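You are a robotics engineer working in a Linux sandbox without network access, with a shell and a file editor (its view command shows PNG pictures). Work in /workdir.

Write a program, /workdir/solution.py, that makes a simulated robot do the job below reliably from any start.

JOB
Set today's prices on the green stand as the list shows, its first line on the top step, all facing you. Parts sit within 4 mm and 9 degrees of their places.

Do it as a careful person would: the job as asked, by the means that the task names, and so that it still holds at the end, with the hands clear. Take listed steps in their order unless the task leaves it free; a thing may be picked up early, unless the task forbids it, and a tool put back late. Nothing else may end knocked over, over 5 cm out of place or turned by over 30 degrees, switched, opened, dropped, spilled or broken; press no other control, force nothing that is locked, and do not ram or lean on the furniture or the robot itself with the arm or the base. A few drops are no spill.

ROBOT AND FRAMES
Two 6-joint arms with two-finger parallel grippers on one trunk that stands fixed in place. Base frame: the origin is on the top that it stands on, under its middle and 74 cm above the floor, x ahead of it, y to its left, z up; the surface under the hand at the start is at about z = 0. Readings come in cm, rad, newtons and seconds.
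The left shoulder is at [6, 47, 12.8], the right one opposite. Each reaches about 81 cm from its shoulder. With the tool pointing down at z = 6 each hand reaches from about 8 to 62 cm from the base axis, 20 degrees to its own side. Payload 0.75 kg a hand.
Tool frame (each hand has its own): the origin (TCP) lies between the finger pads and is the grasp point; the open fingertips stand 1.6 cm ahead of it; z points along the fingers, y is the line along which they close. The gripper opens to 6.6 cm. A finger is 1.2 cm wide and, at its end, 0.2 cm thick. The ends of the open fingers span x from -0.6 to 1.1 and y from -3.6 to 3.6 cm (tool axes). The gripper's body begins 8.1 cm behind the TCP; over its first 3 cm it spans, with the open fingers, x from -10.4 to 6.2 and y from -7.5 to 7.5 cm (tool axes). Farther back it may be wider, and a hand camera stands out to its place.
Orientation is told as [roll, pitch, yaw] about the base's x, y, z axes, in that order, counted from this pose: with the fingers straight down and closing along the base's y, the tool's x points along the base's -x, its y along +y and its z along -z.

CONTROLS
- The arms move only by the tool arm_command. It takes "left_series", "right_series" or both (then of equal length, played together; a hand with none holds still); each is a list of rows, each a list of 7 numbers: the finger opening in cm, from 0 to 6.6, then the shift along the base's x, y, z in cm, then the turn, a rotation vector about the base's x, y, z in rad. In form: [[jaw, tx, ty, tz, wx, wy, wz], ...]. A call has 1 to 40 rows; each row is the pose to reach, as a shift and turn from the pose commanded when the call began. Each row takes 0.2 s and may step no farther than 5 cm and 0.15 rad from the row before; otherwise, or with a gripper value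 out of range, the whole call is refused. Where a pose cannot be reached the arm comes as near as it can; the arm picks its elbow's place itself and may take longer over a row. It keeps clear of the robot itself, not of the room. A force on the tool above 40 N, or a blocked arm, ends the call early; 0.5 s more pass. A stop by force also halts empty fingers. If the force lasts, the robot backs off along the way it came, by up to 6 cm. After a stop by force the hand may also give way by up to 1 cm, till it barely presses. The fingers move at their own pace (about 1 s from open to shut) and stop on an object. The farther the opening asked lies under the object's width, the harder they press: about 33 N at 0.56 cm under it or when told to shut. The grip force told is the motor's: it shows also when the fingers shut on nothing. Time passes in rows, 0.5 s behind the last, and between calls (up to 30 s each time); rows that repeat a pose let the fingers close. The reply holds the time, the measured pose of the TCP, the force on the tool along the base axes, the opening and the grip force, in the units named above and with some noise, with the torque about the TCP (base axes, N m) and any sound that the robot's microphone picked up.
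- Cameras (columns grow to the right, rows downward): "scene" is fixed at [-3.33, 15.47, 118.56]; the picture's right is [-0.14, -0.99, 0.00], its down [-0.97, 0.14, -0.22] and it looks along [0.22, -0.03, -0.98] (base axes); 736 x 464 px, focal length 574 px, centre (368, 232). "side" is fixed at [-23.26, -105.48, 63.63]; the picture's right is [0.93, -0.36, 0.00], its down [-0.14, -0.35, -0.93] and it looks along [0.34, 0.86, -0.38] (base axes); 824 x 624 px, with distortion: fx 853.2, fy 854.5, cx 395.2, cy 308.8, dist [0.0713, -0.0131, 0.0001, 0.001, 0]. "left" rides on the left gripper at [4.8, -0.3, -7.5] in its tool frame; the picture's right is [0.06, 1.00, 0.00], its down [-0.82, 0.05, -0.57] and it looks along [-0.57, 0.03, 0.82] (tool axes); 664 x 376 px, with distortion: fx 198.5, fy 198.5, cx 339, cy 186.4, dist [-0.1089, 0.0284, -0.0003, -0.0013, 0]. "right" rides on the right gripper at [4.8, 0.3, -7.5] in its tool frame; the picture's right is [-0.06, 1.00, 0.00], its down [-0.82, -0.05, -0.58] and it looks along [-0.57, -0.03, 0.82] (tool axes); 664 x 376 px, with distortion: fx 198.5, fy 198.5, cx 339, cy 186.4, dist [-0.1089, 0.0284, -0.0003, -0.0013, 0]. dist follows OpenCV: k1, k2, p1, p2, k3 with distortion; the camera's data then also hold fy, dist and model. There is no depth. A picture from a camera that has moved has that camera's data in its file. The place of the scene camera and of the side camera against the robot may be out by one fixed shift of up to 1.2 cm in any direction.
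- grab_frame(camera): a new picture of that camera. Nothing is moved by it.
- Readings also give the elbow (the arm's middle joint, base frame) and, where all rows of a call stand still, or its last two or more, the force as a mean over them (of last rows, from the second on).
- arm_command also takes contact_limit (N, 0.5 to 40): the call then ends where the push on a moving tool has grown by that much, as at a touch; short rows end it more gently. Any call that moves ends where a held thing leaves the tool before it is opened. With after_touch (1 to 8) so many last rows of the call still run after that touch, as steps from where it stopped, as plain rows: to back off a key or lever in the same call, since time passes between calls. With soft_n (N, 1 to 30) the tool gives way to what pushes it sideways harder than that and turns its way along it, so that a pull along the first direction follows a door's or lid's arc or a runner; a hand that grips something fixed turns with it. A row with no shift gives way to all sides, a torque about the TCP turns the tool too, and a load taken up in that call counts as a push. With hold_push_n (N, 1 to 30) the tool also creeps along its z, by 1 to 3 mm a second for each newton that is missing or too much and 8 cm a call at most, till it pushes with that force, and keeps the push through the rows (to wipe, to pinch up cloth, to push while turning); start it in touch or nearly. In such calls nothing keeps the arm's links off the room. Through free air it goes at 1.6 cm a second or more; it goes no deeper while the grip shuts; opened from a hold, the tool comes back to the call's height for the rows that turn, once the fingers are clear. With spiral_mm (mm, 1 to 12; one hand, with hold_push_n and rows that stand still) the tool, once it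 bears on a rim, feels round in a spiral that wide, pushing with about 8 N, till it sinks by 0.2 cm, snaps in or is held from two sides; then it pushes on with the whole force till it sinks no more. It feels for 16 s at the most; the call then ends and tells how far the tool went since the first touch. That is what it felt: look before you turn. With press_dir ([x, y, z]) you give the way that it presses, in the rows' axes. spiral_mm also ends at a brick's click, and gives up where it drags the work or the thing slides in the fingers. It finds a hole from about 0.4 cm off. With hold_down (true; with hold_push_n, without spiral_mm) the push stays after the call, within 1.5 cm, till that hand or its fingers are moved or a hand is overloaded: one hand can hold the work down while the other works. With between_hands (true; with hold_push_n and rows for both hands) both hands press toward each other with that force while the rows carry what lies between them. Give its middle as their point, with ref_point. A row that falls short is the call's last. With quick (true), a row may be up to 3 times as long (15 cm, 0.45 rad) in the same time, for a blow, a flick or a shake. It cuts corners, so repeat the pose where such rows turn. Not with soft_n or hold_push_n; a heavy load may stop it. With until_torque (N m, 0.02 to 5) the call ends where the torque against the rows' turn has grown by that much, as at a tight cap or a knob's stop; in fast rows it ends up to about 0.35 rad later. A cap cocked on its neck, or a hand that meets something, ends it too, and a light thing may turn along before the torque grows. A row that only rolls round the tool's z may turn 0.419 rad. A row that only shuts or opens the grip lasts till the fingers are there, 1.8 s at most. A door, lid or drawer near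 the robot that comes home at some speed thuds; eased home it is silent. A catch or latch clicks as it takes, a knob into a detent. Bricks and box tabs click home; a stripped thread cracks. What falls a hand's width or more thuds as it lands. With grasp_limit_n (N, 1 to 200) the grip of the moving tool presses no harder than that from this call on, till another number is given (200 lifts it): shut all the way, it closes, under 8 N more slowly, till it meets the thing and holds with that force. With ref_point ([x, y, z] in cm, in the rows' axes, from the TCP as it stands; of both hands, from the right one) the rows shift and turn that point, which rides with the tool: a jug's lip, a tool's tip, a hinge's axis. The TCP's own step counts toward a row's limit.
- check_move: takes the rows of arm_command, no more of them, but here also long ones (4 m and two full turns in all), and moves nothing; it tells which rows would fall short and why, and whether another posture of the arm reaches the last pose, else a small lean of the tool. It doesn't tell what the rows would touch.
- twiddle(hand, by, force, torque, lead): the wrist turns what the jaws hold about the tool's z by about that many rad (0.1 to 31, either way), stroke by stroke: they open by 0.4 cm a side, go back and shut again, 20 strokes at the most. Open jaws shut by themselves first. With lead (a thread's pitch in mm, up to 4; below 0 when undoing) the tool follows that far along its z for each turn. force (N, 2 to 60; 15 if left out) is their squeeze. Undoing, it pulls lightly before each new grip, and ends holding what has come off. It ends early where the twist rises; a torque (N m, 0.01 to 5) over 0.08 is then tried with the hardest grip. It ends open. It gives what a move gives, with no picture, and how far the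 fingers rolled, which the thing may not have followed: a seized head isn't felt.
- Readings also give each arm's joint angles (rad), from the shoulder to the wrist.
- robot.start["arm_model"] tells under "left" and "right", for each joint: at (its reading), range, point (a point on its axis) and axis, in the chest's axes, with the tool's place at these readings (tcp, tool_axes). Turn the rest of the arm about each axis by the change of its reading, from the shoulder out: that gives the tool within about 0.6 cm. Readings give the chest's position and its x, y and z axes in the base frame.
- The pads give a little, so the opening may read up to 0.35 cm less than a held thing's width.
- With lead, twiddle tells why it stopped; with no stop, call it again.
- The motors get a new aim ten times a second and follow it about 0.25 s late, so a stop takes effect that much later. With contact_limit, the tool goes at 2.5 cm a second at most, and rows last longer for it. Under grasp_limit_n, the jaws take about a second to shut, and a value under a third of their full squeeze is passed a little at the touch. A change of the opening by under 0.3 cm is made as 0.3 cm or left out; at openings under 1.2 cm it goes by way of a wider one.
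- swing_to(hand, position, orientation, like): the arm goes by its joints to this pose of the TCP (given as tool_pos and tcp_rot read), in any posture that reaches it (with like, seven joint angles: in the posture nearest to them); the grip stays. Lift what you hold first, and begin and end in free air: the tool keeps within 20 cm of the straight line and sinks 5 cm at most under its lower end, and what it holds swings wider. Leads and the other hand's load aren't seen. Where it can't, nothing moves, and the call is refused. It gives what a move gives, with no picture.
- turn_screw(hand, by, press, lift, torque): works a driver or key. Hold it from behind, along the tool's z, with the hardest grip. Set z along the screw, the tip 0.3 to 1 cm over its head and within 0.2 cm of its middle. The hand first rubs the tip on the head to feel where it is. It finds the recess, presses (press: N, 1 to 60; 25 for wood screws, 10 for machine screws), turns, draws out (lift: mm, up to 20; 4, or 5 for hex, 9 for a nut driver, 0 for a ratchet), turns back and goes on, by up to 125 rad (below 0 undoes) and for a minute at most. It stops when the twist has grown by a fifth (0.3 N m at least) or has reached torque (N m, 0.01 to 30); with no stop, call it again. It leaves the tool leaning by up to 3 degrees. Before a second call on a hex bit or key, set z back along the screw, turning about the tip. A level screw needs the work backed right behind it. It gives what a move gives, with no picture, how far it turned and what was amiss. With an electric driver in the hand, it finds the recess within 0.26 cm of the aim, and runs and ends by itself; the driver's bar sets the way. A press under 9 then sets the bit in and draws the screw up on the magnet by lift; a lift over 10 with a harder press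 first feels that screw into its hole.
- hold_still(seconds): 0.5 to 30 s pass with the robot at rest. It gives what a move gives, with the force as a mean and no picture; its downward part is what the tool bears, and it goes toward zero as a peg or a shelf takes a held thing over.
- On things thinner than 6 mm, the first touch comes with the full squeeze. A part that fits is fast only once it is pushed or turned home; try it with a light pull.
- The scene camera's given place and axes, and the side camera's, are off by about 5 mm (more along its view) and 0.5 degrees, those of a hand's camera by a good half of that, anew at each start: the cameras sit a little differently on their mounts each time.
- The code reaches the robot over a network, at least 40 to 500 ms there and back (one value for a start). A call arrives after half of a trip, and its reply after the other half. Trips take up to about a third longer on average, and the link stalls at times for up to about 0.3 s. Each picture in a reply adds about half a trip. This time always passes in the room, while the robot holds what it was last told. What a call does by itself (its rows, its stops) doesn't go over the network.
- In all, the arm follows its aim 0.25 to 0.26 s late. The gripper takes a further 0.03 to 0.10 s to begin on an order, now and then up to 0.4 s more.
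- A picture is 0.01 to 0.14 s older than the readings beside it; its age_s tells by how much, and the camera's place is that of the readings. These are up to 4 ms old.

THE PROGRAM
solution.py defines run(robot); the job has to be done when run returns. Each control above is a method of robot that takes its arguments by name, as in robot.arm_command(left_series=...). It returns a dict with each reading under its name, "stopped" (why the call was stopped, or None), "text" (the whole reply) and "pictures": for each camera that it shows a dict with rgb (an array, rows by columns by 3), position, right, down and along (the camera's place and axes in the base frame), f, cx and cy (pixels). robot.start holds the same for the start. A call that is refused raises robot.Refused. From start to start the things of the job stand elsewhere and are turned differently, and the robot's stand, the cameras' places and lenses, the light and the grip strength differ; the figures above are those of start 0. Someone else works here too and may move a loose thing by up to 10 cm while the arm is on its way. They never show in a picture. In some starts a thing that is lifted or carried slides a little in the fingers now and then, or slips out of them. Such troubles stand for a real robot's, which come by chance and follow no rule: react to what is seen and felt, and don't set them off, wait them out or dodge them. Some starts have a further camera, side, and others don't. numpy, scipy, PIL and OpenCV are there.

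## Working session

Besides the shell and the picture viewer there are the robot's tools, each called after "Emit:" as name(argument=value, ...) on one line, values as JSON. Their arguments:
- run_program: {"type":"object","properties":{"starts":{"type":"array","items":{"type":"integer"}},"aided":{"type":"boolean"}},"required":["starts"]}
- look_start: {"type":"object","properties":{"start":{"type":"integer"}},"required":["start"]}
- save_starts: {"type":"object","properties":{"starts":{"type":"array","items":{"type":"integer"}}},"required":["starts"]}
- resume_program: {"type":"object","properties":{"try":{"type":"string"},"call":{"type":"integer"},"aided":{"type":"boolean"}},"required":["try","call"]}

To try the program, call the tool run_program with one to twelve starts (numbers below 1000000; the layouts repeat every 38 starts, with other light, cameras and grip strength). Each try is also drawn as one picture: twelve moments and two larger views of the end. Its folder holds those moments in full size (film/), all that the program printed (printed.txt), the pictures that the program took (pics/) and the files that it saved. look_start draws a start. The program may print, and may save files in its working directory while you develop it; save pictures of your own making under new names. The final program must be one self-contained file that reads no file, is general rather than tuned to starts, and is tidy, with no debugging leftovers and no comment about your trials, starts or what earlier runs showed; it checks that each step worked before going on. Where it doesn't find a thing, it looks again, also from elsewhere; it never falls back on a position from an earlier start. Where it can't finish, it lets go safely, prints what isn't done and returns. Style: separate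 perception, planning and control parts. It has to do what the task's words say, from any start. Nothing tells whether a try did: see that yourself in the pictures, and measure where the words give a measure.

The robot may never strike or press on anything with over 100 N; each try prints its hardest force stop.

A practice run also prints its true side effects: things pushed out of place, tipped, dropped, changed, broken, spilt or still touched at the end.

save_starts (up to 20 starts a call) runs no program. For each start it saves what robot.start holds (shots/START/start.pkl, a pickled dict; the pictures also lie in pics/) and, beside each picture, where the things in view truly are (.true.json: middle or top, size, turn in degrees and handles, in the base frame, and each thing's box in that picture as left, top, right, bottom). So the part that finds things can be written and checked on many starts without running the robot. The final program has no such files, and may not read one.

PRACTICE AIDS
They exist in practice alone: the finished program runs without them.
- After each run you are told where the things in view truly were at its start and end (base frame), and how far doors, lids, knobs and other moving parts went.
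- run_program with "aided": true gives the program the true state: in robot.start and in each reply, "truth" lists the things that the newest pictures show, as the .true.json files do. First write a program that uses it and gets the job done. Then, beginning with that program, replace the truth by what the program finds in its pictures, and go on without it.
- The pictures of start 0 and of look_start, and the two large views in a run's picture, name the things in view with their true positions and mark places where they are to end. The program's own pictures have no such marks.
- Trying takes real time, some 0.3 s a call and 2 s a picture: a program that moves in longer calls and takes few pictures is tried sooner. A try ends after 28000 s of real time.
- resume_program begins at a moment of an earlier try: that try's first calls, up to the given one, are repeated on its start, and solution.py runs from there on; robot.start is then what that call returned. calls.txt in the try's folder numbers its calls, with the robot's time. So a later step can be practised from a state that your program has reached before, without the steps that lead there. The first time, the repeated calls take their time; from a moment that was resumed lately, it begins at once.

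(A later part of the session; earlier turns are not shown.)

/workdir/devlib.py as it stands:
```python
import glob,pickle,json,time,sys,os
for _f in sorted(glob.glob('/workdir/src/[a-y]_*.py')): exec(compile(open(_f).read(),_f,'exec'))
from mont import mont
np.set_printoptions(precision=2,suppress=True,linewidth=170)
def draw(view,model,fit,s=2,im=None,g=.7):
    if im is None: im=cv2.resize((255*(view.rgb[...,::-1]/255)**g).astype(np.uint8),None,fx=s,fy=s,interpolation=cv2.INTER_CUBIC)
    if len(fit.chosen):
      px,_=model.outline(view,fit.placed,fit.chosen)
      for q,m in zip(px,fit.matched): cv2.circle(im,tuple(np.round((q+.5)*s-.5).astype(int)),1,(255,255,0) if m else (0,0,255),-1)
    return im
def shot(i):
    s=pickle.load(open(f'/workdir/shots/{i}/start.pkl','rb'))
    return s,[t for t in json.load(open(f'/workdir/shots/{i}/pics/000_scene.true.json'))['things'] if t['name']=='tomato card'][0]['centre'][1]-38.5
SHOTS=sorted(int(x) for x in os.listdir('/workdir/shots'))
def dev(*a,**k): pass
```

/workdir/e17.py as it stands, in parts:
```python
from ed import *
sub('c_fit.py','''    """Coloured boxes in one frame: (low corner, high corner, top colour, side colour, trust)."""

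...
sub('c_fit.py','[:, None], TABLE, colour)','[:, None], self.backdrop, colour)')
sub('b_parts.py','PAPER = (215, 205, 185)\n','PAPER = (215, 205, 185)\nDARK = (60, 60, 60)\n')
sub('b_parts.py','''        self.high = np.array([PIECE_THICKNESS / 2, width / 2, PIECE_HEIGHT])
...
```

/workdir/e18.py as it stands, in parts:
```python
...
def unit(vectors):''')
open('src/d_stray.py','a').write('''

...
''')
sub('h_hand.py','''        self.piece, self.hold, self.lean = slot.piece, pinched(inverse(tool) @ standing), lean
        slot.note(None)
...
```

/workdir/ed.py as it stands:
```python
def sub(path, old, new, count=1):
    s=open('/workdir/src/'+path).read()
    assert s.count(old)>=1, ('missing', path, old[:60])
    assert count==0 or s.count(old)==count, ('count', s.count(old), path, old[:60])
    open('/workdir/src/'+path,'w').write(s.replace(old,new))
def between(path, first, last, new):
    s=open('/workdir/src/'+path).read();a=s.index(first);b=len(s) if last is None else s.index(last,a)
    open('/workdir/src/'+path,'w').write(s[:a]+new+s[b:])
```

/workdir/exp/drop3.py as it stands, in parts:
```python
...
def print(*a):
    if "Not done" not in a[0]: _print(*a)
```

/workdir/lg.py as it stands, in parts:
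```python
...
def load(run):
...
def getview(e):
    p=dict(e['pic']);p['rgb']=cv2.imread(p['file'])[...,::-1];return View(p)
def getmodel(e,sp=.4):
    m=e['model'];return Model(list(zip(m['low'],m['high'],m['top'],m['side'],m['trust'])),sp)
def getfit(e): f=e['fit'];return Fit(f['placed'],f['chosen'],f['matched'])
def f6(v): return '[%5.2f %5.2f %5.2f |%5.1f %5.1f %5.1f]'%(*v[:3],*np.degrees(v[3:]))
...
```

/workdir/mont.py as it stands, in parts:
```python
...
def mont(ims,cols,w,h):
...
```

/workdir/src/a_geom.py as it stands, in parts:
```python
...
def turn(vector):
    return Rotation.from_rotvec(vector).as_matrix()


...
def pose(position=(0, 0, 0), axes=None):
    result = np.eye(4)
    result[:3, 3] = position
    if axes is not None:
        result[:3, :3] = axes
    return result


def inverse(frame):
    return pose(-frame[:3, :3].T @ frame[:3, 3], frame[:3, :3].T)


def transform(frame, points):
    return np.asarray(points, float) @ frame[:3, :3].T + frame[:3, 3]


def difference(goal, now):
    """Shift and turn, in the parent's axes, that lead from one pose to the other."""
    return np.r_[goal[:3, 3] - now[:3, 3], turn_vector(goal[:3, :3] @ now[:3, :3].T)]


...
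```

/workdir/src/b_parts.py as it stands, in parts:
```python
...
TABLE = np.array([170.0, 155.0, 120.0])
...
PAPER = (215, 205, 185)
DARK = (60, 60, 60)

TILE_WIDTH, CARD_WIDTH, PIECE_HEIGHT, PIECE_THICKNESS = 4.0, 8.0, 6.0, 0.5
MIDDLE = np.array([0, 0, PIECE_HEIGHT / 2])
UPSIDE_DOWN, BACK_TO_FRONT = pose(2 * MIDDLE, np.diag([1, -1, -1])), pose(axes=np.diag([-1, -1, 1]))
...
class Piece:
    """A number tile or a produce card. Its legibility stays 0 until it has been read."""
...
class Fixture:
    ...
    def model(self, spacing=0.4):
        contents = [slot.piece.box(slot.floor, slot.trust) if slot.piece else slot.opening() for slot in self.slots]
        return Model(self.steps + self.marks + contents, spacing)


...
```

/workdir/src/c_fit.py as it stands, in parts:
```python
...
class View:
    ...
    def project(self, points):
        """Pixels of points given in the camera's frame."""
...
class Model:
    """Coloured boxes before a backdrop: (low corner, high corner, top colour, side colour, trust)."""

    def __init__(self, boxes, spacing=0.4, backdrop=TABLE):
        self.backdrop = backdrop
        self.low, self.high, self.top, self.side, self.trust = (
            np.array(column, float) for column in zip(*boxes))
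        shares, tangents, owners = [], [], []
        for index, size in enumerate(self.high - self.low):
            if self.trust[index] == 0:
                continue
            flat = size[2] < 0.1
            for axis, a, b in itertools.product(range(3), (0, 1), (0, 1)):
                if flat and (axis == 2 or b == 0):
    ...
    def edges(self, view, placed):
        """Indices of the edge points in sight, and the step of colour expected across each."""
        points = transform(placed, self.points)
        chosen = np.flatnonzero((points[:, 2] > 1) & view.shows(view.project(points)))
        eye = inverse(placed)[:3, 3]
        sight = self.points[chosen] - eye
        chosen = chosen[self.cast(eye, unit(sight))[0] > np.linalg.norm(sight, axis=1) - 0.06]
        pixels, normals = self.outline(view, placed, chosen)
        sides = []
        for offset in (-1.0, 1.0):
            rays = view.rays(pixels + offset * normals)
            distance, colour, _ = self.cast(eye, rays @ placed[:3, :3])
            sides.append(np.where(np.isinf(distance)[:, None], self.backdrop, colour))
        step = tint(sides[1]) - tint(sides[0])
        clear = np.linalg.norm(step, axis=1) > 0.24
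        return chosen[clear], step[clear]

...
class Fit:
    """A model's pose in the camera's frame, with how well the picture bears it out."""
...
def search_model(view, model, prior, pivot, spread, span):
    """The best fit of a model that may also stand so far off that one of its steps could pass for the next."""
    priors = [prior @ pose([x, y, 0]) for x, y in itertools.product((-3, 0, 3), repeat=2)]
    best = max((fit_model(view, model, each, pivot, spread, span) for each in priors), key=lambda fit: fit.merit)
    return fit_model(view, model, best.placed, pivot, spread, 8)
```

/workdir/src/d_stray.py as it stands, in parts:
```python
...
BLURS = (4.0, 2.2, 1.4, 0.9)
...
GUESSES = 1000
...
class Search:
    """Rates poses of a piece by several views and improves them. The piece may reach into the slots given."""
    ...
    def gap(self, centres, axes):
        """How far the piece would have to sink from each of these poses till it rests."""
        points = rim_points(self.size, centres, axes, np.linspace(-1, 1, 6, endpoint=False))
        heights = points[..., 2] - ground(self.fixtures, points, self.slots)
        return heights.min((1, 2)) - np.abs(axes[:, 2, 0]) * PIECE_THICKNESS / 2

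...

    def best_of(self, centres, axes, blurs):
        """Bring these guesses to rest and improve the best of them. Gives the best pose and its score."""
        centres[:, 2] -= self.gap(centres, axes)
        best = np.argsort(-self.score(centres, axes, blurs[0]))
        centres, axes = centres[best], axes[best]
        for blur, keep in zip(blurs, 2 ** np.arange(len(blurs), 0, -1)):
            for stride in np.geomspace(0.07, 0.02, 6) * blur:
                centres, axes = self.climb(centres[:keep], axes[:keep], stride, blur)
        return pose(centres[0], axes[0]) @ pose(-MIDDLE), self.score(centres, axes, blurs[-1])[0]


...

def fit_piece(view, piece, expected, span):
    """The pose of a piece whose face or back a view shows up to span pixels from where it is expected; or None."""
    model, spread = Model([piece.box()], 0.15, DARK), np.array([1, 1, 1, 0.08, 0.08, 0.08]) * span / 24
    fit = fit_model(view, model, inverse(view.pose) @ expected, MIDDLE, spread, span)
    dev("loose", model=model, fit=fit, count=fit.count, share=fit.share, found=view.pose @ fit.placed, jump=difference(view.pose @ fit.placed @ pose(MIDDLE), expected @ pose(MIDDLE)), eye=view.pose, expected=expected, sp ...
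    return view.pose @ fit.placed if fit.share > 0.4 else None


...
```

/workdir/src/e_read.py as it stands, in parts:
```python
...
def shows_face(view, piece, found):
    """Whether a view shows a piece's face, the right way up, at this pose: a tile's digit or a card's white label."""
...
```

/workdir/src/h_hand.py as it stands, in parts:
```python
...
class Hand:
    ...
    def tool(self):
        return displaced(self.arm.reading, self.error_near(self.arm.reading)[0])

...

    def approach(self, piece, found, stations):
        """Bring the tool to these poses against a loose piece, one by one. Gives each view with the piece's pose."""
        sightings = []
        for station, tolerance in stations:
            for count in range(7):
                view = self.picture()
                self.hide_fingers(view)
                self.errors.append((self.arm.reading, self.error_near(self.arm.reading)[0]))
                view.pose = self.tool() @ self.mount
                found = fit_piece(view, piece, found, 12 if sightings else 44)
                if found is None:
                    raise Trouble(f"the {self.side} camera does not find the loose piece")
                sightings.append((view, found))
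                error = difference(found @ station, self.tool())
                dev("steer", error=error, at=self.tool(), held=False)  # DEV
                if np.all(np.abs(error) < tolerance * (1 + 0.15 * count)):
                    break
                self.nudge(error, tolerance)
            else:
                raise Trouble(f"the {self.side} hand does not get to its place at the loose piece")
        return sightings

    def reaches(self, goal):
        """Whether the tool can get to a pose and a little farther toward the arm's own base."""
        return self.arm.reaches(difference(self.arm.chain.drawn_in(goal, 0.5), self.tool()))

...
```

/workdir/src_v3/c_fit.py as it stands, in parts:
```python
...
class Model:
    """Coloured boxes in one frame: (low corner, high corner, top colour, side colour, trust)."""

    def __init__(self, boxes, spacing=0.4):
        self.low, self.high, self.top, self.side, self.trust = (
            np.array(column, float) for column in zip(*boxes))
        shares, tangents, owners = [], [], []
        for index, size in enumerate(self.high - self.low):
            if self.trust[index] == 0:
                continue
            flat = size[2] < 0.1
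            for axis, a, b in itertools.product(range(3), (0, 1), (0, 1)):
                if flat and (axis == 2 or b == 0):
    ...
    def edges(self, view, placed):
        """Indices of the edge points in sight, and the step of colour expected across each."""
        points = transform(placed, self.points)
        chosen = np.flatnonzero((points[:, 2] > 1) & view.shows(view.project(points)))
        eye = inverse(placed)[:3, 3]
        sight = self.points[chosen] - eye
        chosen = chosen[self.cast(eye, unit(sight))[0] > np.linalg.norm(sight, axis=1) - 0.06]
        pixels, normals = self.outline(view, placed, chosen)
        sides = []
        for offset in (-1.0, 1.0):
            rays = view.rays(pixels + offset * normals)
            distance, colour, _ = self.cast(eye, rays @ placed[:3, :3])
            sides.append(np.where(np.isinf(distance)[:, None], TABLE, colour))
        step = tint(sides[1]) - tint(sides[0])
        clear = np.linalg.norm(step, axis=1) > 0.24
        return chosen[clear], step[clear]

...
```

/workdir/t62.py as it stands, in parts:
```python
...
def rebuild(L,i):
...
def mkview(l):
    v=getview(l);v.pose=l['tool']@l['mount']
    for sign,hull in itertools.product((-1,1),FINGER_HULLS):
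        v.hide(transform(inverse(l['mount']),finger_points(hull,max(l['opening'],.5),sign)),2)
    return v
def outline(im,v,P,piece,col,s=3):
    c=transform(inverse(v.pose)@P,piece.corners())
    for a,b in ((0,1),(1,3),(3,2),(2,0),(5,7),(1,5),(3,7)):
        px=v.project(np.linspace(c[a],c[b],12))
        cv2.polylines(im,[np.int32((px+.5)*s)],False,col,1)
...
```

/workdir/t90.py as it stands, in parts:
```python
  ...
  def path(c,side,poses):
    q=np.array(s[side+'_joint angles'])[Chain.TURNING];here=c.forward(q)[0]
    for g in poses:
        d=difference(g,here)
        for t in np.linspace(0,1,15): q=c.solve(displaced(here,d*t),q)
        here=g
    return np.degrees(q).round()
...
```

```bash
cd /workdir && for r in 1 2 3; do echo == $r; python lg.py 031_start$r 0 9999 DROP lying standup loose edge face trouble arm_command | cut -c1-170; done
```

```text
== 1
67 DROP k=4 of=26
70 trouble text=the piece has left the right hand
87 lying score=0.6 scores=[np.float64(0.44461816260736575), np.float64(0.4644764463520098), np.float64(0.4708860750348539), np.float64(0.5154293950996611), np.float64(0.5
101 lying score=1.02 scores=[np.float64(0.521870753459583), np.float64(0.5655550058813533), np.float64(0.6375081867389538), np.float64(1.009414309476008), np.float64(1.01
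110 standup giver=right lean=0.31 at=[ 21.32 -22.62   4.89] z=[ 0.24  0.02 -0.97]
115 loose count=106 share=0.5 jump=[-2.83  0.02 -1.13  0.06  0.03  0.01] span=44 hidden=[0 0 0 ... 0 0 0]
120 loose count=107 share=0.46 jump=[ 0.12  0.13 -0.04 -0.    0.01  0.02] span=12 hidden=[0 0 0 ... 0 0 0]
123 loose count=107 share=0.46 jump=[ 0.03 -0.01 -0.05  0.02  0.01  0.01] span=12 hidden=[0 0 0 ... 0 0 0]
128 loose count=101 share=0.44 jump=[-0.06 -0.03  0.02  0.01  0.    0.01] span=12 hidden=[0 0 0 ... 0 0 0]
131 loose count=101 share=0.44 jump=[ 0.01  0.   -0.01  0.    0.    0.  ] span=12 hidden=[0 0 0 ... 0 0 0]
136 loose count=92 share=0.49 jump=[-0.18 -0.04  0.23 -0.06  0.04 -0.01] span=12 hidden=[0 0 0 ... 0 0 0]
141 loose count=115 share=0.5 jump=[-0.18 -0.42 -0.42  0.01 -0.02  0.  ] span=12 hidden=[0 0 0 ... 0 0 0]
146 loose count=105 share=0.48 jump=[-0.   -0.63  0.29 -0.02 -0.02  0.1 ] span=12 hidden=[0 0 0 ... 0 0 0]
151 loose count=106 share=0.46 jump=[-0.14 -0.43 -0.11  0.03  0.01 -0.02] span=12 hidden=[0 0 0 ... 0 0 0]
156 loose count=115 share=0.5 jump=[-0.06 -0.08 -0.2   0.04 -0.01 -0.02] span=12 hidden=[0 0 0 ... 0 0 0]
158 arm_command stopped in row 4 (right hand): the force on the tool passed its limit at 40 N (the readings are from after the stop); the commanded pose is now the measur
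165 trouble text=the right arm was stopped: stopped in row 4 (right hand): the force on the tool passed its limit at 40 N (the readings are from after the stop); the comm
182 lying score=0.95 scores=[np.float64(0.5407292425603859), np.float64(0.5426293816747593), np.float64(0.5497453196032226), np.float64(0.5571461952767975), np.float64(0.
191 trouble text=the lost piece lies where the fingers have no room to take it
208 lying score=0.94 scores=[np.float64(0.5420059443502391), np.float64(0.5496981995966075), np.float64(0.5641965896465572), np.float64(0.6010280775640445), np.float64(0.
217 trouble text=the lost piece lies where the fingers have no room to take it
234 lying score=0.96 scores=[np.float64(0.5447559718394381), np.float64(0.5670681381686373), np.float64(0.5689948360885708), np.float64(0.5813248188570803), np.float64(0.
243 trouble text=the lost piece lies where the fingers have no room to take it
260 lying score=0.97 scores=[np.float64(0.5319083099079689), np.float64(0.5434950207116748), np.float64(0.5604960404267523), np.float64(0.5813338176025769), np.float64(0.
269 trouble text=the lost piece lies where the fingers have no room to take it
286 lying score=0.95 scores=[np.float64(0.5213007316691464), np.float64(0.5500599370229319), np.float64(0.5585016917827424), np.float64(0.563754888194198), np.float64(0.6
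295 trouble text=the lost piece lies where the fingers have no room to take it
312 lying score=0.97 scores=[np.float64(0.552071181945069), np.float64(0.5719760969578586), np.float64(0.5800940298845736), np.float64(0.5874529158242668), np.float64(0.6
== 2
77 DROP k=2 of=25
80 trouble text=the piece has left the right hand
97 lying score=0.64 scores=[np.float64(0.5005969104514332), np.float64(0.5272812451175499), np.float64(0.5462254298344988), np.float64(0.5475904680411808), np.float64(0.5
256 DROP k=2 of=19
259 trouble text=the piece has left the right hand
276 lying score=0.65 scores=[np.float64(0.4309244259529561), np.float64(0.45812808542740996), np.float64(0.47416435020675374), np.float64(0.5045350170217775), np.float64(
290 lying score=0.69 scores=[np.float64(0.40269793476183535), np.float64(0.4669317709098145), np.float64(0.5605128193992159), np.float64(0.5626814643422186), np.float64(0
304 lying score=1.02 scores=[np.float64(0.4555158387418018), np.float64(0.4649014405081494), np.float64(0.5383887916537301), np.float64(0.5471245579193178), np.float64(0.
313 standup giver=left lean=0.2 at=[ 22.54 -12.67   5.07] z=[ 0.41 -0.23 -0.88]
318 loose count=123 share=0.88 jump=[-0.02  0.07 -0.17  0.03 -0.04  0.01] span=44 hidden=[0 0 0 ... 0 0 3]
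323 loose count=124 share=0.89 jump=[ 0.    0.03  0.07  0.   -0.02  0.01] span=12 hidden=[0 0 0 ... 0 0 3]
326 loose count=122 share=0.87 jump=[ 0.   -0.   -0.    0.   -0.01  0.  ] span=12 hidden=[0 0 0 ... 0 0 3]
331 loose count=116 share=0.83 jump=[ 0.01  0.    0.01 -0.01 -0.01 -0.  ] span=12 hidden=[0 0 0 ... 0 0 3]
334 loose count=118 share=0.84 jump=[-0.  0.  0.  0. -0. -0.] span=12 hidden=[0 0 0 ... 0 0 3]
339 loose count=123 share=0.88 jump=[ 0.03  0.03  0.05 -0.    0.   -0.  ] span=12 hidden=[0 0 0 ... 0 0 3]
344 loose count=131 share=0.94 jump=[-0.03  0.01 -0.06 -0.   -0.   -0.01] span=12 hidden=[0 0 0 ... 0 0 3]
349 edge opening=3.89
351 face digit=0 legibility=0.93
352 face digit=0 legibility=0.92
353 face digit=0 legibility=0.92
354 face digit=0 legibility=0.91
355 face digit=0 legibility=0.91
356 face digit=0 legibility=0.9
357 face digit=0 legibility=0.9
358 face digit=None legibility=0.0
359 face digit=None legibility=0.0
360 face digit=None legibility=0.0
361 face digit=None legibility=0.0
362 face digit=None legibility=0.0
363 face digit=None legibility=0.0
364 face digit=None legibility=0.0
365 face digit=6 legibility=0.0
366 face digit=6 legibility=0.0
367 face digit=6 legibility=0.0
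368 face digit=6 legibility=0.0
369 face digit=6 legibility=0.0
370 face digit=6 legibility=0.0
371 face digit=8 legibility=0.0
372 face digit=None legibility=0.0
373 face digit=None legibility=0.0
374 face digit=None legibility=0.0
375 face digit=None legibility=0.0
376 face digit=None legibility=0.0
377 face digit=None legibility=0.0
378 face digit=None legibility=0.0
381 edge opening=3.92
384 loose count=95 share=0.67 jump=[ 0.32 -0.04  0.08 -0.06  0.04  0.03] span=44 hidden=[0 0 0 ... 0 0 0]
387 loose count=88 share=0.62 jump=[-0.01 -0.02 -0.02 -0.01 -0.    0.01] span=12 hidden=[0 0 0 ... 0 0 0]
392 loose count=43 share=0.3 jump=[ 0.    0.05 -0.1  -0.01  0.04 -0.01] span=12 hidden=[0 0 0 ... 0 0 0]
406 trouble text=the right camera does not find the loose piece
423 lying score=0.66 scores=[np.float64(0.46765956776654527), np.float64(0.47393335575853807), np.float64(0.5251587480491422), np.float64(0.5267008351450435), np.float64(
437 lying score=0.64 scores=[np.float64(0.46333782721169325), np.float64(0.5060169992919226), np.float64(0.5272679880905481), np.float64(0.5463179126024892), np.float64(0
451 lying score=0.65 scores=[np.float64(0.4701891232964236), np.float64(0.5248512198798367), np.float64(0.5253379490344839), np.float64(0.5312682800102382), np.float64(0.
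452 trouble text=the lost piece is not to be seen
== 3
72 DROP k=5 of=26
75 trouble text=the piece has left the right hand
92 lying score=0.65 scores=[np.float64(0.49088464335225646), np.float64(0.49706245560755224), np.float64(0.5332131961880099), np.float64(0.5489911245590042), np.float64(0
251 DROP k=4 of=19
254 trouble text=the piece has left the right hand
271 lying score=0.62 scores=[np.float64(0.45919167427528496), np.float64(0.47682420765100364), np.float64(0.4882923228077709), np.float64(0.5034638530164022), np.float64(
285 lying score=0.91 scores=[np.float64(0.5195177121879074), np.float64(0.5421000340953215), np.float64(0.5928790909713559), np.float64(0.6211757589379426), np.float64(0.
294 standup giver=right lean=0.2 at=[ 21.95 -21.53   6.99] z=[-0.4   0.1  -0.91]
299 loose count=127 share=0.95 jump=[-0.13  0.08 -0.   -0.06  0.03  0.04] span=44 hidden=[0 0 0 ... 0 0 0]
304 loose count=148 share=0.89 jump=[ 0.    0.   -0.02  0.    0.    0.  ] span=12 hidden=[0 0 0 ... 0 0 0]
307 loose count=148 share=0.89 jump=[ 0. -0.  0. -0.  0.  0.] span=12 hidden=[0 0 0 ... 0 0 0]
312 loose count=148 share=0.89 jump=[-0.01 -0.04  0.01 -0.01 -0.01  0.01] span=12 hidden=[0 0 0 ... 0 0 0]
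315 loose count=146 share=0.87 jump=[-0.  0.  0. -0. -0.  0.] span=12 hidden=[0 0 0 ... 0 0 0]
320 loose count=144 share=0.86 jump=[-0.03  0.02  0.03  0.    0.    0.  ] span=12 hidden=[0 0 0 ... 0 0 0]
325 loose count=146 share=0.87 jump=[ 0.   -0.01  0.01 -0.01  0.    0.  ] span=12 hidden=[0 0 0 ... 0 0 0]
330 edge opening=3.9
332 face digit=5 legibility=0.0
333 face digit=7 legibility=0.0
334 face digit=7 legibility=0.0
335 face digit=5 legibility=0.0
336 face digit=6 legibility=0.0
337 face digit=4 legibility=0.0
338 face digit=4 legibility=0.0
339 face digit=None legibility=0.0
340 face digit=None legibility=0.0
341 face digit=None legibility=0.0
342 face digit=None legibility=0.0
343 face digit=None legibility=0.0
344 face digit=None legibility=0.0
345 face digit=None legibility=0.0
346 face digit=9 legibility=-0.0
347 face digit=4 legibility=0.0
348 face digit=4 legibility=0.0
349 face digit=4 legibility=0.0
350 face digit=3 legibility=0.0
351 face digit=5 legibility=0.0
352 face digit=4 legibility=0.0
353 face digit=None legibility=0.0
354 face digit=None legibility=0.0
355 face digit=None legibility=0.0
356 face digit=None legibility=0.0
357 face digit=None legibility=0.0
358 face digit=None legibility=0.0
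359 face digit=None legibility=0.0
361 edge opening=3.9
364 loose count=78 share=0.55 jump=[-0.17 -0.28  0.68 -0.04 -0.04 -0.  ] span=44 hidden=[0 0 0 ... 0 0 0]
366 face digit=0 legibility=0.92
367 face digit=None legibility=0.0
368 face digit=4 legibility=0.0
369 face digit=None legibility=0.0
372 edge opening=3.9
375 loose count=86 share=0.61 jump=[-0.09 -0.09  0.53  0.03 -0.02  0.05] span=44 hidden=[0 0 0 ... 0 0 0]
378 loose count=86 share=0.61 jump=[ 0.   -0.02 -0.01  0.   -0.    0.  ] span=12 hidden=[0 0 0 ... 0 0 0]
383 loose count=63 share=0.48 jump=[ 0.16 -0.15 -0.35 -0.03 -0.02 -0.02] span=12 hidden=[0 0 0 ... 0 0 0]
386 loose count=62 share=0.47 jump=[ 0.01  0.01  0.01 -0.   -0.   -0.  ] span=12 hidden=[0 0 0 ... 0 0 0]
391 loose count=35 share=0.33 jump=[ 0.07 -0.02 -0.07  0.01  0.01 -0.04] span=12 hidden=[0 0 0 ... 0 0 0]
404 trouble text=the left camera does not find the loose piece
421 lying score=0.93 scores=[np.float64(0.41657987930019297), np.float64(0.5519088402274644), np.float64(0.6112727209579228), np.float64(0.8970156160545197), np.float64(0
430 standup giver=right lean=0.2 at=[ 23.12 -21.55   6.25] z=[ 0.48  0.12 -0.87]
435 loose count=97 share=0.72 jump=[ 0.13  0.07 -0.24 -0.11 -0.04 -0.08] span=44 hidden=[0 0 0 ... 0 0 0]
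440 loose count=100 share=0.6 jump=[-0.08  0.12 -0.05 -0.   -0.01 -0.  ] span=12 hidden=[0 0 0 ... 0 0 0]
443 loose count=99 share=0.59 jump=[ 0.    0.   -0.01 -0.   -0.01 -0.  ] span=12 hidden=[0 0 0 ... 0 0 0]
448 loose count=87 share=0.52 jump=[-0.02  0.08 -0.02 -0.   -0.01 -0.01] span=12 hidden=[0 0 0 ... 0 0 0]
451 loose count=87 share=0.52 jump=[ 0.    0.   -0.01 -0.   -0.   -0.  ] span=12 hidden=[0 0 0 ... 0 0 0]
456 loose count=72 share=0.43 jump=[ 0.01  0.06 -0.05 -0.01 -0.01 -0.  ] span=12 hidden=[0 0 0 ... 0 0 0]
461 edge opening=3.9
462 arm_command stopped in row 6 (right hand): the held thing left the tool; the commanded pose is now the measured one
468 trouble text=the right arm was stopped: stopped in row 6 (right hand): the held thing left the tool; the commanded pose is now the measured one
485 lying score=0.89 scores=[np.float64(0.5277276690975468), np.float64(0.6000576327220477), np.float64(0.6415775027024664), np.float64(0.6655117881000664), np.float64(0.
494 standup giver=right lean=0.2 at=[ 23.17 -22.26   6.17] z=[ 0.44  0.13 -0.89]
499 loose count=117 share=0.87 jump=[ 0.25  0.12 -0.26 -0.02 -0.02 -0.03] span=44 hidden=[0 0 0 ... 0 0 0]
504 loose count=105 share=0.78 jump=[-0.16 -0.01  0.09 -0.04 -0.04 -0.02] span=12 hidden=[0 0 0 ... 0 0 0]
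507 loose count=105 share=0.78 jump=[ 0.    0.01 -0.02 -0.03 -0.02 -0.02] span=12 hidden=[0 0 0 ... 0 0 0]
512 loose count=116 share=0.69 jump=[-0.07  0.15 -0.01 -0.02  0.01 -0.  ] span=12 hidden=[0 0 0 ... 0 0 0]
515 loose count=115 share=0.69 jump=[-0.01 -0.    0.01 -0.    0.   -0.  ] span=12 hidden=[0 0 0 ... 0 0 0]
520 loose count=99 share=0.62 jump=[ 0.01  0.05  0.01 -0.    0.   -0.01] span=12 hidden=[0 0 0 ... 0 0 0]
525 loose count=105 share=0.63 jump=[ 0.01 -0.04 -0.    0.    0.    0.  ] span=12 hidden=[0 0 0 ... 0 0 0]
530 edge opening=3.9
532 face digit=1 legibility=0.0
533 face digit=1 legibility=0.0
534 face digit=1 legibility=0.0
535 face digit=1 legibility=0.0
536 face digit=1 legibility=0.0
537 face digit=5 legibility=0.0
538 face digit=5 legibility=0.0
539 face digit=None legibility=0.0
540 face digit=None legibility=0.0
541 face digit=None legibility=0.0
542 face digit=None legibility=0.0
543 face digit=None legibility=0.0
544 face digit=None legibility=0.0
545 face digit=None legibility=0.0
546 face digit=1 legibility=0.0
547 face digit=1 legibility=0.0
548 face digit=1 legibility=0.0
549 face digit=3 legibility=0.0
550 face digit=3 legibility=0.0
551 face digit=4 legibility=0.0
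552 face digit=2 legibility=0.0
553 face digit=None legibility=0.0
554 face digit=None legibility=0.0
555 face digit=None legibility=0.0
556 face digit=None legibility=0.0
557 face digit=None legibility=0.0
558 face digit=None legibility=0.0
559 face digit=None legibility=0.0
561 edge opening=3.9
564 loose count=62 share=0.46 jump=[-1.99 -1.9   3.88 -0.1  -0.15 -0.11] span=44 hidden=[0 0 0 ... 0 0 0]
569 loose count=39 share=0.27 jump=[ 0.1   0.31  0.03  0.04  0.   -0.01] span=12 hidden=[0 0 0 ... 0 0 0]
582 trouble text=the left camera does not find the loose piece
599 lying score=0.88 scores=[np.float64(0.5483112579417457), np.float64(0.6530997520794842), np.float64(0.6599448260188093), np.float64(0.6729498488276637), np.float64(0.
608 standup giver=right lean=0.2 at=[ 22.57 -22.65   6.06] z=[ 0.08  0.22 -0.97]
613 loose count=111 share=0.79 jump=[-0.17  0.16 -0.43 -0.05 -0.22 -0.05] span=44 hidden=[0 0 0 ... 0 0 0]
618 loose count=141 share=0.84 jump=[-0.1   0.39  0.3  -0.    0.04  0.01] span=12 hidden=[0 0 0 ... 0 0 0]
621 loose count=141 share=0.84 jump=[ 0.    0.   -0.02  0.    0.01  0.  ] span=12 hidden=[0 0 0 ... 0 0 0]
626 loose count=134 share=0.8 jump=[-0.07 -0.04 -0.04  0.02  0.01  0.  ] span=12 hidden=[0 0 0 ... 0 0 0]
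629 loose count=134 share=0.8 jump=[-0.   -0.    0.01  0.01  0.    0.  ] span=12 hidden=[0 0 0 ... 0 0 0]
634 loose count=105 share=0.75 jump=[-0.06 -0.04 -0.01 -0.02 -0.    0.  ] span=12 hidden=[0 0 0 ... 0 0 0]
638 arm_command stopped in row 1 (right hand): the force on the tool passed its limit at 49 N (the readings are from after the stop); the commanded pose is now the measur
639 edge opening=3.9
641 face digit=7 legibility=0.0
642 face digit=7 legibility=0.0
643 face digit=7 legibility=0.0
644 face digit=1 legibility=0.0
645 face digit=2 legibility=0.0
646 face digit=3 legibility=0.0
647 face digit=None legibility=0.0
648 face digit=None legibility=0.0
649 face digit=None legibility=0.0
650 face digit=None legibility=0.0
651 face digit=None legibility=0.0
652 face digit=None legibility=0.0
653 face digit=3 legibility=-0.0
654 face digit=4 legibility=0.0
655 face digit=4 legibility=-0.0
656 face digit=1 legibility=0.0
657 face digit=1 legibility=0.0
658 face digit=6 legibility=0.0
659 face digit=None legibility=0.0
660 face digit=None legibility=0.0
661 face digit=None legibility=0.0
662 face digit=None legibility=0.0
663 face digit=None legibility=0.0
664 face digit=None legibility=0.0
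667 edge opening=3.9
670 loose count=83 share=0.45 jump=[ 0.39  1.31  1.85 -0.21 -0.09 -0.14] span=44 hidden=[0 0 0 ... 0 0 0]
675 loose count=88 share=0.61 jump=[-0.12 -0.83 -0.01  0.02 -0.   -0.01] span=12 hidden=[0 0 0 ... 0 0 0]
677 face digit=8 legibility=0.0
678 face digit=8 legibility=0.0
679 face digit=None legibility=0.0
680 face digit=None legibility=0.0
681 face digit=0 legibility=0.0
682 face digit=0 legibility=0.0
683 face digit=None legibility=0.0
684 face digit=None legibility=0.0
698 trouble text=the face of the loose piece is not to be seen
715 lying score=0.97 scores=[np.float64(0.5265925380777012), np.float64(0.6951460007052093), np.float64(0.7816844960864455), np.float64(0.8065156050860358), np.float64(0.
724 standup giver=right lean=0.2 at=[ 22.66 -22.71   5.61] z=[-0.02  0.04 -1.  ]
729 loose count=157 share=0.94 jump=[ 0.05 -0.03 -0.33 -0.04 -0.01 -0.01] span=44 hidden=[0 0 0 ... 0 0 0]
734 loose count=133 share=0.95 jump=[ 0.    0.06  0.07 -0.01  0.04  0.  ] span=12 hidden=[0 0 0 ... 0 0 0]
737 loose count=133 share=0.95 jump=[-0.    0.    0.03 -0.    0.01 -0.  ] span=12 hidden=[0 0 0 ... 0 0 0]
742 loose count=135 share=0.96 jump=[-0.01 -0.02 -0.01 -0.   -0.02  0.01] span=12 hidden=[0 0 0 ... 0 0 0]
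745 loose count=136 share=0.97 jump=[ 0.    0.   -0.01  0.   -0.    0.  ] span=12 hidden=[0 0 0 ... 0 0 0]
750 loose count=127 share=0.91 jump=[-0.01  0.01  0.04  0.   -0.    0.  ] span=12 hidden=[0 0 0 ... 0 0 0]
755 loose count=139 share=0.99 jump=[ 0.02  0.   -0.    0.    0.   -0.  ] span=12 hidden=[0 0 0 ... 0 0 0]
760 edge opening=3.9
762 face digit=1 legibility=0.0
763 face digit=7 legibility=0.0
764 face digit=7 legibility=0.0
765 face digit=0 legibility=-0.0
766 face digit=0 legibility=-0.0
767 face digit=4 legibility=0.0
768 face digit=4 legibility=0.0
769 face digit=None legibility=0.0
770 face digit=None legibility=0.0
771 face digit=None legibility=0.0
772 face digit=None legibility=0.0
773 face digit=None legibility=0.0
774 face digit=None legibility=0.0
775 face digit=None legibility=0.0
776 face digit=6 legibility=0.0
777 face digit=1 legibility=0.0
778 face digit=1 legibility=0.0
779 face digit=5 legibility=0.0
780 face digit=5 legibility=0.0
781 face digit=6 legibility=0.0
782 face digit=9 legibility=0.0
783 face digit=None legibility=0.0
784 face digit=None legibility=0.0
785 face digit=None legibility=0.0
786 face digit=None legibility=0.0
787 face digit=None legibility=0.0
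788 face digit=None legibility=0.0
789 face digit=None legibility=0.0
791 edge opening=3.9
794 loose count=96 share=0.66 jump=[-0.6  -0.55  0.87 -0.09 -0.04 -0.09] span=44 hidden=[0 0 0 ... 0 0 0]
796 face digit=8 legibility=0.0
797 face digit=None legibility=0.0
798 face digit=0 legibility=0.0
799 face digit=None legibility=0.0
812 trouble text=the face of the loose piece is not to be seen
829 lying score=0.93 scores=[np.float64(0.4871144098144406), np.float64(0.5921575788716862), np.float64(0.6252130984592745), np.float64(0.6704607858767088), np.float64(0.
838 standup giver=right lean=0.2 at=[ 22.84 -22.46   5.48] z=[ 0.02  0.05 -1.  ]
843 loose count=154 share=0.92 jump=[-0.07  0.05 -0.21 -0.02  0.03 -0.01] span=44 hidden=[0 0 0 ... 0 0 0]
848 loose count=153 share=0.92 jump=[-0.05  0.02  0.04  0.    0.    0.  ] span=12 hidden=[0 0 0 ... 0 0 0]
851 loose count=154 share=0.92 jump=[ 0.   -0.    0.01  0.   -0.    0.  ] span=12 hidden=[0 0 0 ... 0 0 0]
856 loose count=129 share=0.92 jump=[-0.06  0.02  0.01 -0.02 -0.03  0.  ] span=12 hidden=[0 0 0 ... 0 0 0]
859 loose count=130 share=0.93 jump=[ 0.    0.    0.01 -0.01 -0.    0.  ] span=12 hidden=[0 0 0 ... 0 0 0]
864 loose count=124 share=0.89 jump=[0.   0.06 0.03 0.   0.01 0.  ] span=12 hidden=[0 0 0 ... 0 0 0]
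869 loose count=123 share=0.88 jump=[ 0.01 -0.03 -0.02 -0.    0.    0.  ] span=12 hidden=[0 0 0 ... 0 0 0]
874 edge opening=3.9
876 face digit=5 legibility=0.0
877 face digit=1 legibility=-0.0
878 face digit=1 legibility=0.0
879 face digit=5 legibility=0.0
880 face digit=1 legibility=0.0
881 face digit=5 legibility=0.0
882 face digit=5 legibility=0.0
883 face digit=None legibility=0.0
884 face digit=None legibility=0.0
885 face digit=None legibility=0.0
886 face digit=None legibility=0.0
887 face digit=None legibility=0.0
888 face digit=None legibility=0.0
889 face digit=None legibility=0.0
890 face digit=6 legibility=0.0
891 face digit=1 legibility=-0.0
892 face digit=3 legibility=-0.0
893 face digit=1 legibility=0.0
894 face digit=1 legibility=0.0
895 face digit=1 legibility=0.0
896 face digit=1 legibility=0.0
897 face digit=None legibility=0.0
898 face digit=None legibility=0.0
899 face digit=None legibility=0.0
900 face digit=None legibility=0.0
901 face digit=None legibility=0.0
902 face digit=None legibility=0.0
903 face digit=None legibility=0.0
906 edge opening=3.9
909 loose count=83 share=0.57 jump=[ 0.04 -0.54  1.25 -0.15 -0.05 -0.06] span=44 hidden=[0 0 0 ... 0 0 0]
911 face digit=8 legibility=0.0
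912 face digit=None legibility=0.0
913 face digit=0 legibility=0.0
914 face digit=None legibility=0.0
928 trouble text=the face of the loose piece is not to be seen
945 lying score=0.92 scores=[np.float64(0.5528810387947927), np.float64(0.6243475238999132), np.float64(0.6768840135073747), np.float64(0.7633516068920289), np.float64(0.
```

```bash
cd /workdir && cat > lo.py <<'E'
"""lo.py RUN -> compact log ; lo.py RUN:i RUN:j ... -> overlay of loose fits"""
from t62 import *
def brief(run):
    L=load(run);out=[];d=None
    for i,(k,e) in enumerate(L):
        if k=='DROP': out.append('\n DROP')
        if k=='lying': out.append('L%.2f'%e['score'])
        if k=='found' and e['score']>.68: out.append('S%.2f'%e['score'])
        if k=='standup': out.append('\n  up@%d %s %s z%s'%(i,e['giver'][0],e['at'].round(0),e['z'].round(1)))
        if k=='loose' and (e['span']>12 or np.linalg.norm(e['jump'][:3])>.25 or e['share']<.5): out.append('%d:%.2f/%.1f'%(i,e['share'],np.linalg.norm(e['jump'][:3])))
        if k=='edge': out.append('e%.1f'%e['opening'])
        if k=='taken': out.append('TAKEN@%d'%i)
        if k=='seated': out.append('seated%d'%e['ok'])
        if k=='arm_command' and e['reply']['stopped']: out.append('STOP@%d %s'%(i,e['reply']['stopped'][28:78]))
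        if k=='trouble': out.append('[%s]'%e['text'][4:44])
    print(run,' '.join(out))
if ':' not in sys.argv[1]:
    for r in sys.argv[1:]:
        for d in sorted(glob.glob('runs/'+r+'*' if '_' not in r else 'runs/'+r)): brief(os.path.basename(d))
else:
    ims=[];C={}
    for a in sys.argv[1:]:
        r,i=a.split(':');L=C.setdefault(r,None) or load(r);C[r]=L
        k,e=L[int(i)];v=getview(e)
        if 'fit' in e:
            im=draw(v,getmodel(e,.15 if k=='loose' else .4),getfit(e),2)
        else: im=draw(v,None,Fit(None),2)
        if 'found' in e and 'fit' not in e: outline(im,type('V',(),dict(pose=e['eye'],project=v.project)),e['found'],Piece(e['piece']['width']),(255,255,0),2)
        c=v.project(transform(inverse(e['eye'])@e['found'],MIDDLE))*2 if 'eye' in e else np.array([680,376])
        x,y=int(np.clip(c[0]-200,0,1328-400)),int(np.clip(c[1]-170,0,752-340));ims.append(im[y:y+340,x:x+400])
    cv2.imwrite('v/a.png',mont(ims,min(4,len(ims)),400,340))
E
python lo.py 031_start1:115 031_start1:136 031_start2:384 031_start2:392 031_start3:364 031_start3:383 031_start3:391 031_start3:456 031_start3:564 031_start3:670 031_start3:794 031_start3:909
```

```text
(no output)
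```

View /workdir/v/a.png

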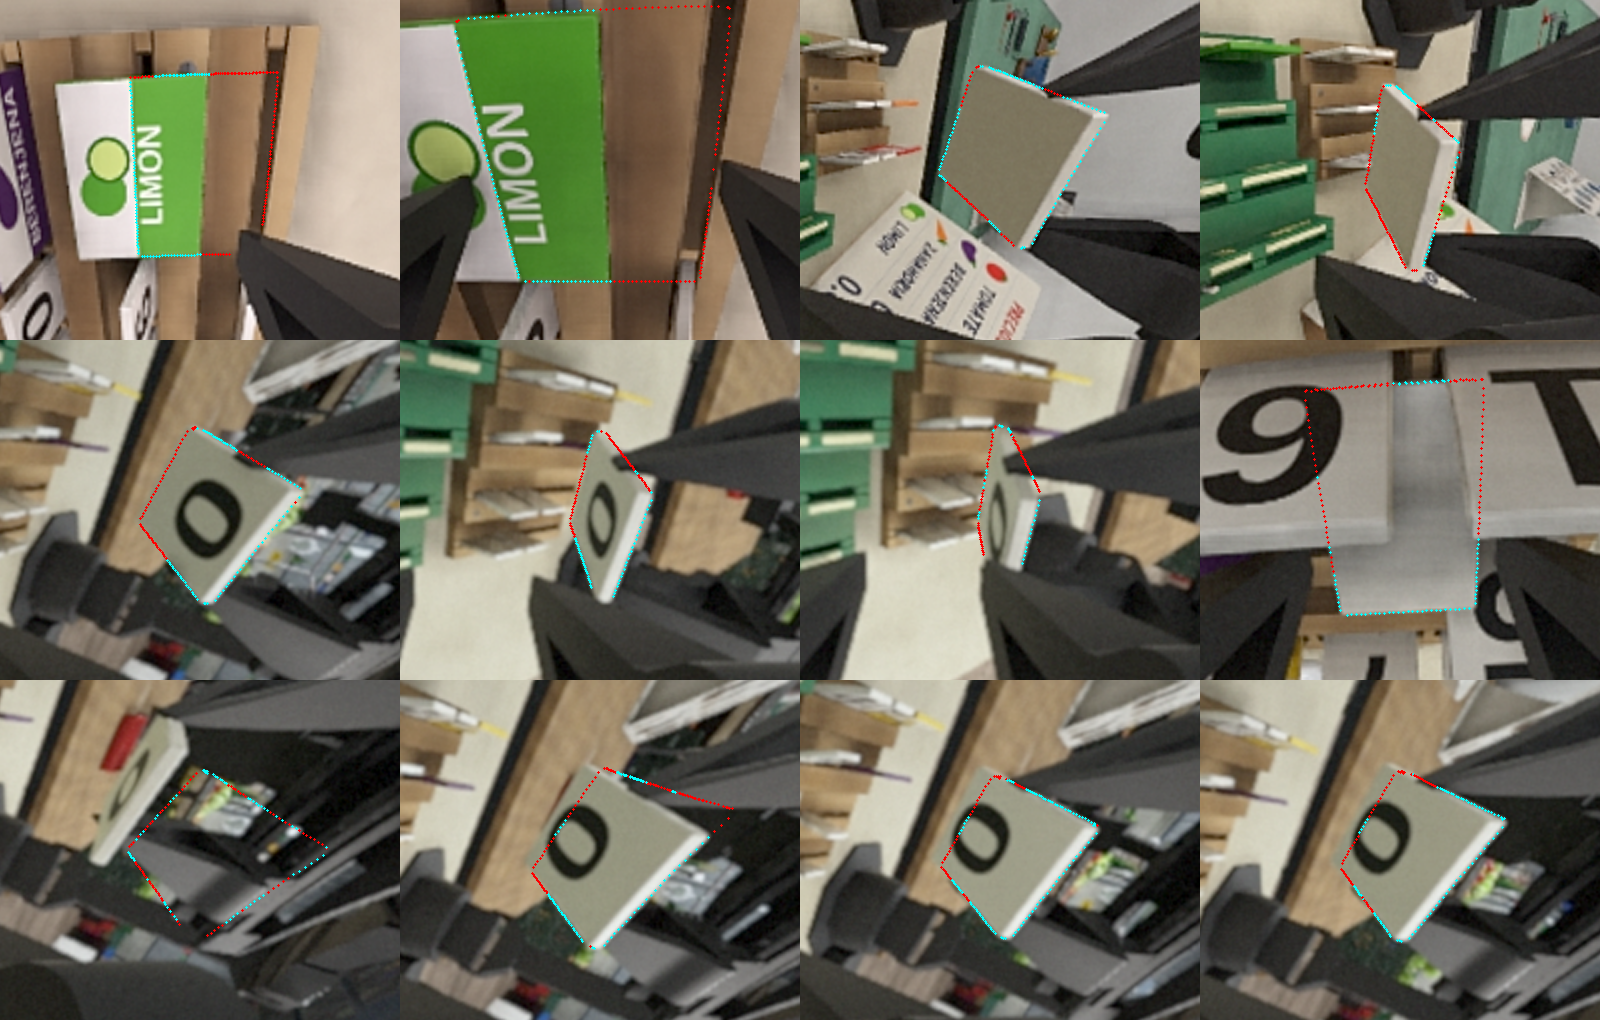

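```bash
cd /workdir && cat > e19.py <<'E'
from ed import *
sub('c_fit.py','''    """Coloured boxes before a backdrop: (low corner, high corner, top colour, side colour, trust)."""

    def __init__(self, boxes, spacing=0.4, backdrop=TABLE):
        self.backdrop = backdrop
''','''    """Coloured boxes in one frame: (low corner, high corner, top colour, side colour, trust)."""

    def __init__(self, boxes, spacing=0.4):
''')
sub('c_fit.py','[:, None], self.backdrop, colour)','[:, None], TABLE, colour)')
sub('b_parts.py','DARK = (60, 60, 60)\n','')
between('h_hand.py','    def approach(','    def reaches(','')
sub('d_stray.py','''    def best_of(self, centres, axes, blurs):
        """Bring these guesses to rest and improve the best of them. Gives the best pose and its score."""
        centres[:, 2] -= self.gap(centres, axes)
''','''    def best_of(self, centres, axes, blurs, to_rest=True):
        """Bring these guesses to rest and improve the best of them. Gives the best pose and its score."""
        centres[:, 2] -= to_rest * self.gap(centres, axes)
''')
between('d_stray.py','def fit_piece(',None,'''def find_near(views, fixtures, piece, expected):
    """The pose of a piece that lies or is held about where it is expected, or None."""
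    search = Search(views, fixtures, piece)
    steps = search.dice.normal(0, np.linspace(0, 0.9, GUESSES)[:, None], (GUESSES, 6))
    centres, axes = transform(expected, MIDDLE) + steps[:, :3], turn(steps[:, 3:] / 7) @ expected[:3, :3]
    found, score = search.best_of(centres, axes, BLURS, to_rest=False)
    dev("loose", share=score, found=found, jump=difference(found @ pose(MIDDLE), expected @ pose(MIDDLE)), eye=views[-1].pose, expected=expected, span=99, piece=piece, views=len(views), fixtures={f.name: (f.pose, [s.piece and (s.piece.width, s.piece.colour, s.trust) for s in f.slots]) for f in fixtures})  # DEV
    return found if score > 0.6 else None


def righting_flip(views, piece, found):
    """The half turn, if any, that makes a piece's found pose its true one; None if the views do not show its face."""
    flips = [end @ face for end in (np.eye(4), UPSIDE_DOWN) for face in (np.eye(4), BACK_TO_FRONT)]
    votes = [sum(shows_face(view, piece, found @ flip) for view in views) for flip in flips]
    dev("votes", votes=votes)  # DEV
    return flips[np.argmax(votes)] if max(votes) > sum(votes) / 2 else None
''')
E
python e19.py; cat > t91.py <<'E'
from t62 import *
import devlib
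LOG=[];devlib.dev=lambda k,**d:LOG.append((k,d))
ims=[]
for run,sets in (('031_start2',[(384,392)]),('031_start3',[(364,),(375,383,391),(564,),(670,675),(794,),(909,)])):
    L=load(run)
    for s in sets:
        j=max(j for j in range(s[0]) if L[j][0]=='lying');fx,_=rebuild(L,j);p=L[j][1]['piece'];piece=Piece(p['width'],p['colour'],p['digit'])
        side=L[s[0]-1][1]['args']['camera'];mount=[e['mount'] for k,e in L if k=='look' and e['side']==side][0]
        found=L[s[0]][1]['expected'];views=[]
        for i in s:
            e=L[i][1];v=mkview(dict(pic=e['pic'],tool=e['eye']@inverse(mount),mount=mount,opening=3));tool=e['eye']@inverse(mount)
            fit=search_model(v,fx[0].model(),inverse(v.pose)@fx[0].pose,transform(inverse(fx[0].pose),tool[:3,3]),np.array([1,1,1,.06,.06,.06])*56/24,56)
            v.pose=fx[0].pose@inverse(fit.placed);views.append(v);t=time.time()
            find_near(views,fx,piece,found);d=LOG[-1][1];found=d['found'];t=time.time()-t
            righting_flip(views,piece,found)
            print(i,'look n%d %.2f'%(fit.count,fit.share),f6(difference(v.pose@inverse(mount),tool)),'score %.2f'%d['share'],f6(d['jump']),LOG[-1][1]['votes'],'%.1fs'%t)
            im=draw(v,None,Fit(None),2);outline(im,v,found,piece,(255,255,0),2)
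            c=v.project(transform(inverse(v.pose)@found,MIDDLE))*2
            x,y=int(np.clip(c[0]-130,0,1328-260)),int(np.clip(c[1]-130,0,752-260));ims.append(im[y:y+260,x:x+260])
ims.append(cv2.resize(np.uint8(v.rgb[...,::-1]),(260,148)))
cv2.imwrite('v/a.png',mont(ims,6,260,260))
E
python t91.py
```

```text
384 look n872 0.85 [-0.29 -0.09 -0.15 | -0.1   0.7   0.3] score 0.84 [-0.01 -0.13 -0.09 | -5.3   3.7   1.7] [0, 0, 0, 0] 0.4s
392 look n834 0.83 [-0.26 -0.03 -0.11 | -0.1   0.5   0.0] score 0.74 [ 0.03 -0.04  0.01 |  1.5  -1.0   0.2] [0, 0, 0, 0] 0.6s
364 look n622 0.78 [ 0.14  0.37 -0.21 |  1.5   1.8   0.1] score 0.56 [ 0.14  0.15  0.03 |  0.7  -0.5   0.7] [np.int64(1), 0, 0, 0] 0.4s
375 look n641 0.78 [ 0.14  0.36 -0.21 |  1.5   1.8   0.2] score 0.51 [ 0.11  0.02 -0.02 |  1.0  -0.9   0.2] [np.int64(1), 0, 0, 0] 0.4s
383 look n688 0.80 [ 0.04  0.27 -0.03 |  0.9   1.7   0.1] score 0.55 [-0.01  0.01 -0.01 |  0.3   0.1   0.3] [np.int64(2), 0, 0, 0] 0.7s
391 look n661 0.82 [ 0.01  0.20 -0.03 |  0.9   1.7   0.2] score 0.53 [ 0.01 -0.01  0.01 |  0.5   0.5   0.6] [np.int64(2), 0, 0, 0] 1.0s
564 look n642 0.79 [ 0.16  0.31 -0.17 |  1.4   1.8   0.1] score 0.60 [ 0.36  0.41  3.37 |  3.1   8.4  -9.6] [0, 0, 0, 0] 0.4s
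670 look n649 0.79 [ 0.13  0.35 -0.21 |  1.6   1.8   0.1] score 0.57 [ 0.44  0.04  0.90 | -0.6  -2.4   2.0] [0, 0, np.int64(1), 0] 0.4s
675 look n716 0.82 [ 0.10  0.37 -0.23 |  1.8   2.0   0.2] score 0.63 [-0.02 -0.02 -0.00 | -0.1   0.5  -0.7] [0, 0, np.int64(2), 0] 0.7s
794 look n637 0.79 [ 0.16  0.32 -0.19 |  1.3   1.6   0.2] score 0.56 [-0.12  0.27  0.04 |  4.1  -1.3  -1.6] [0, 0, np.int64(1), 0] 0.4s
909 look n664 0.79 [ 0.15  0.32 -0.14 |  1.3   1.7   0.2] score 0.58 [ 0.37 -0.06  0.53 | -1.6  -0.1   0.4] [0, 0, np.int64(1), 0] 0.4s
```

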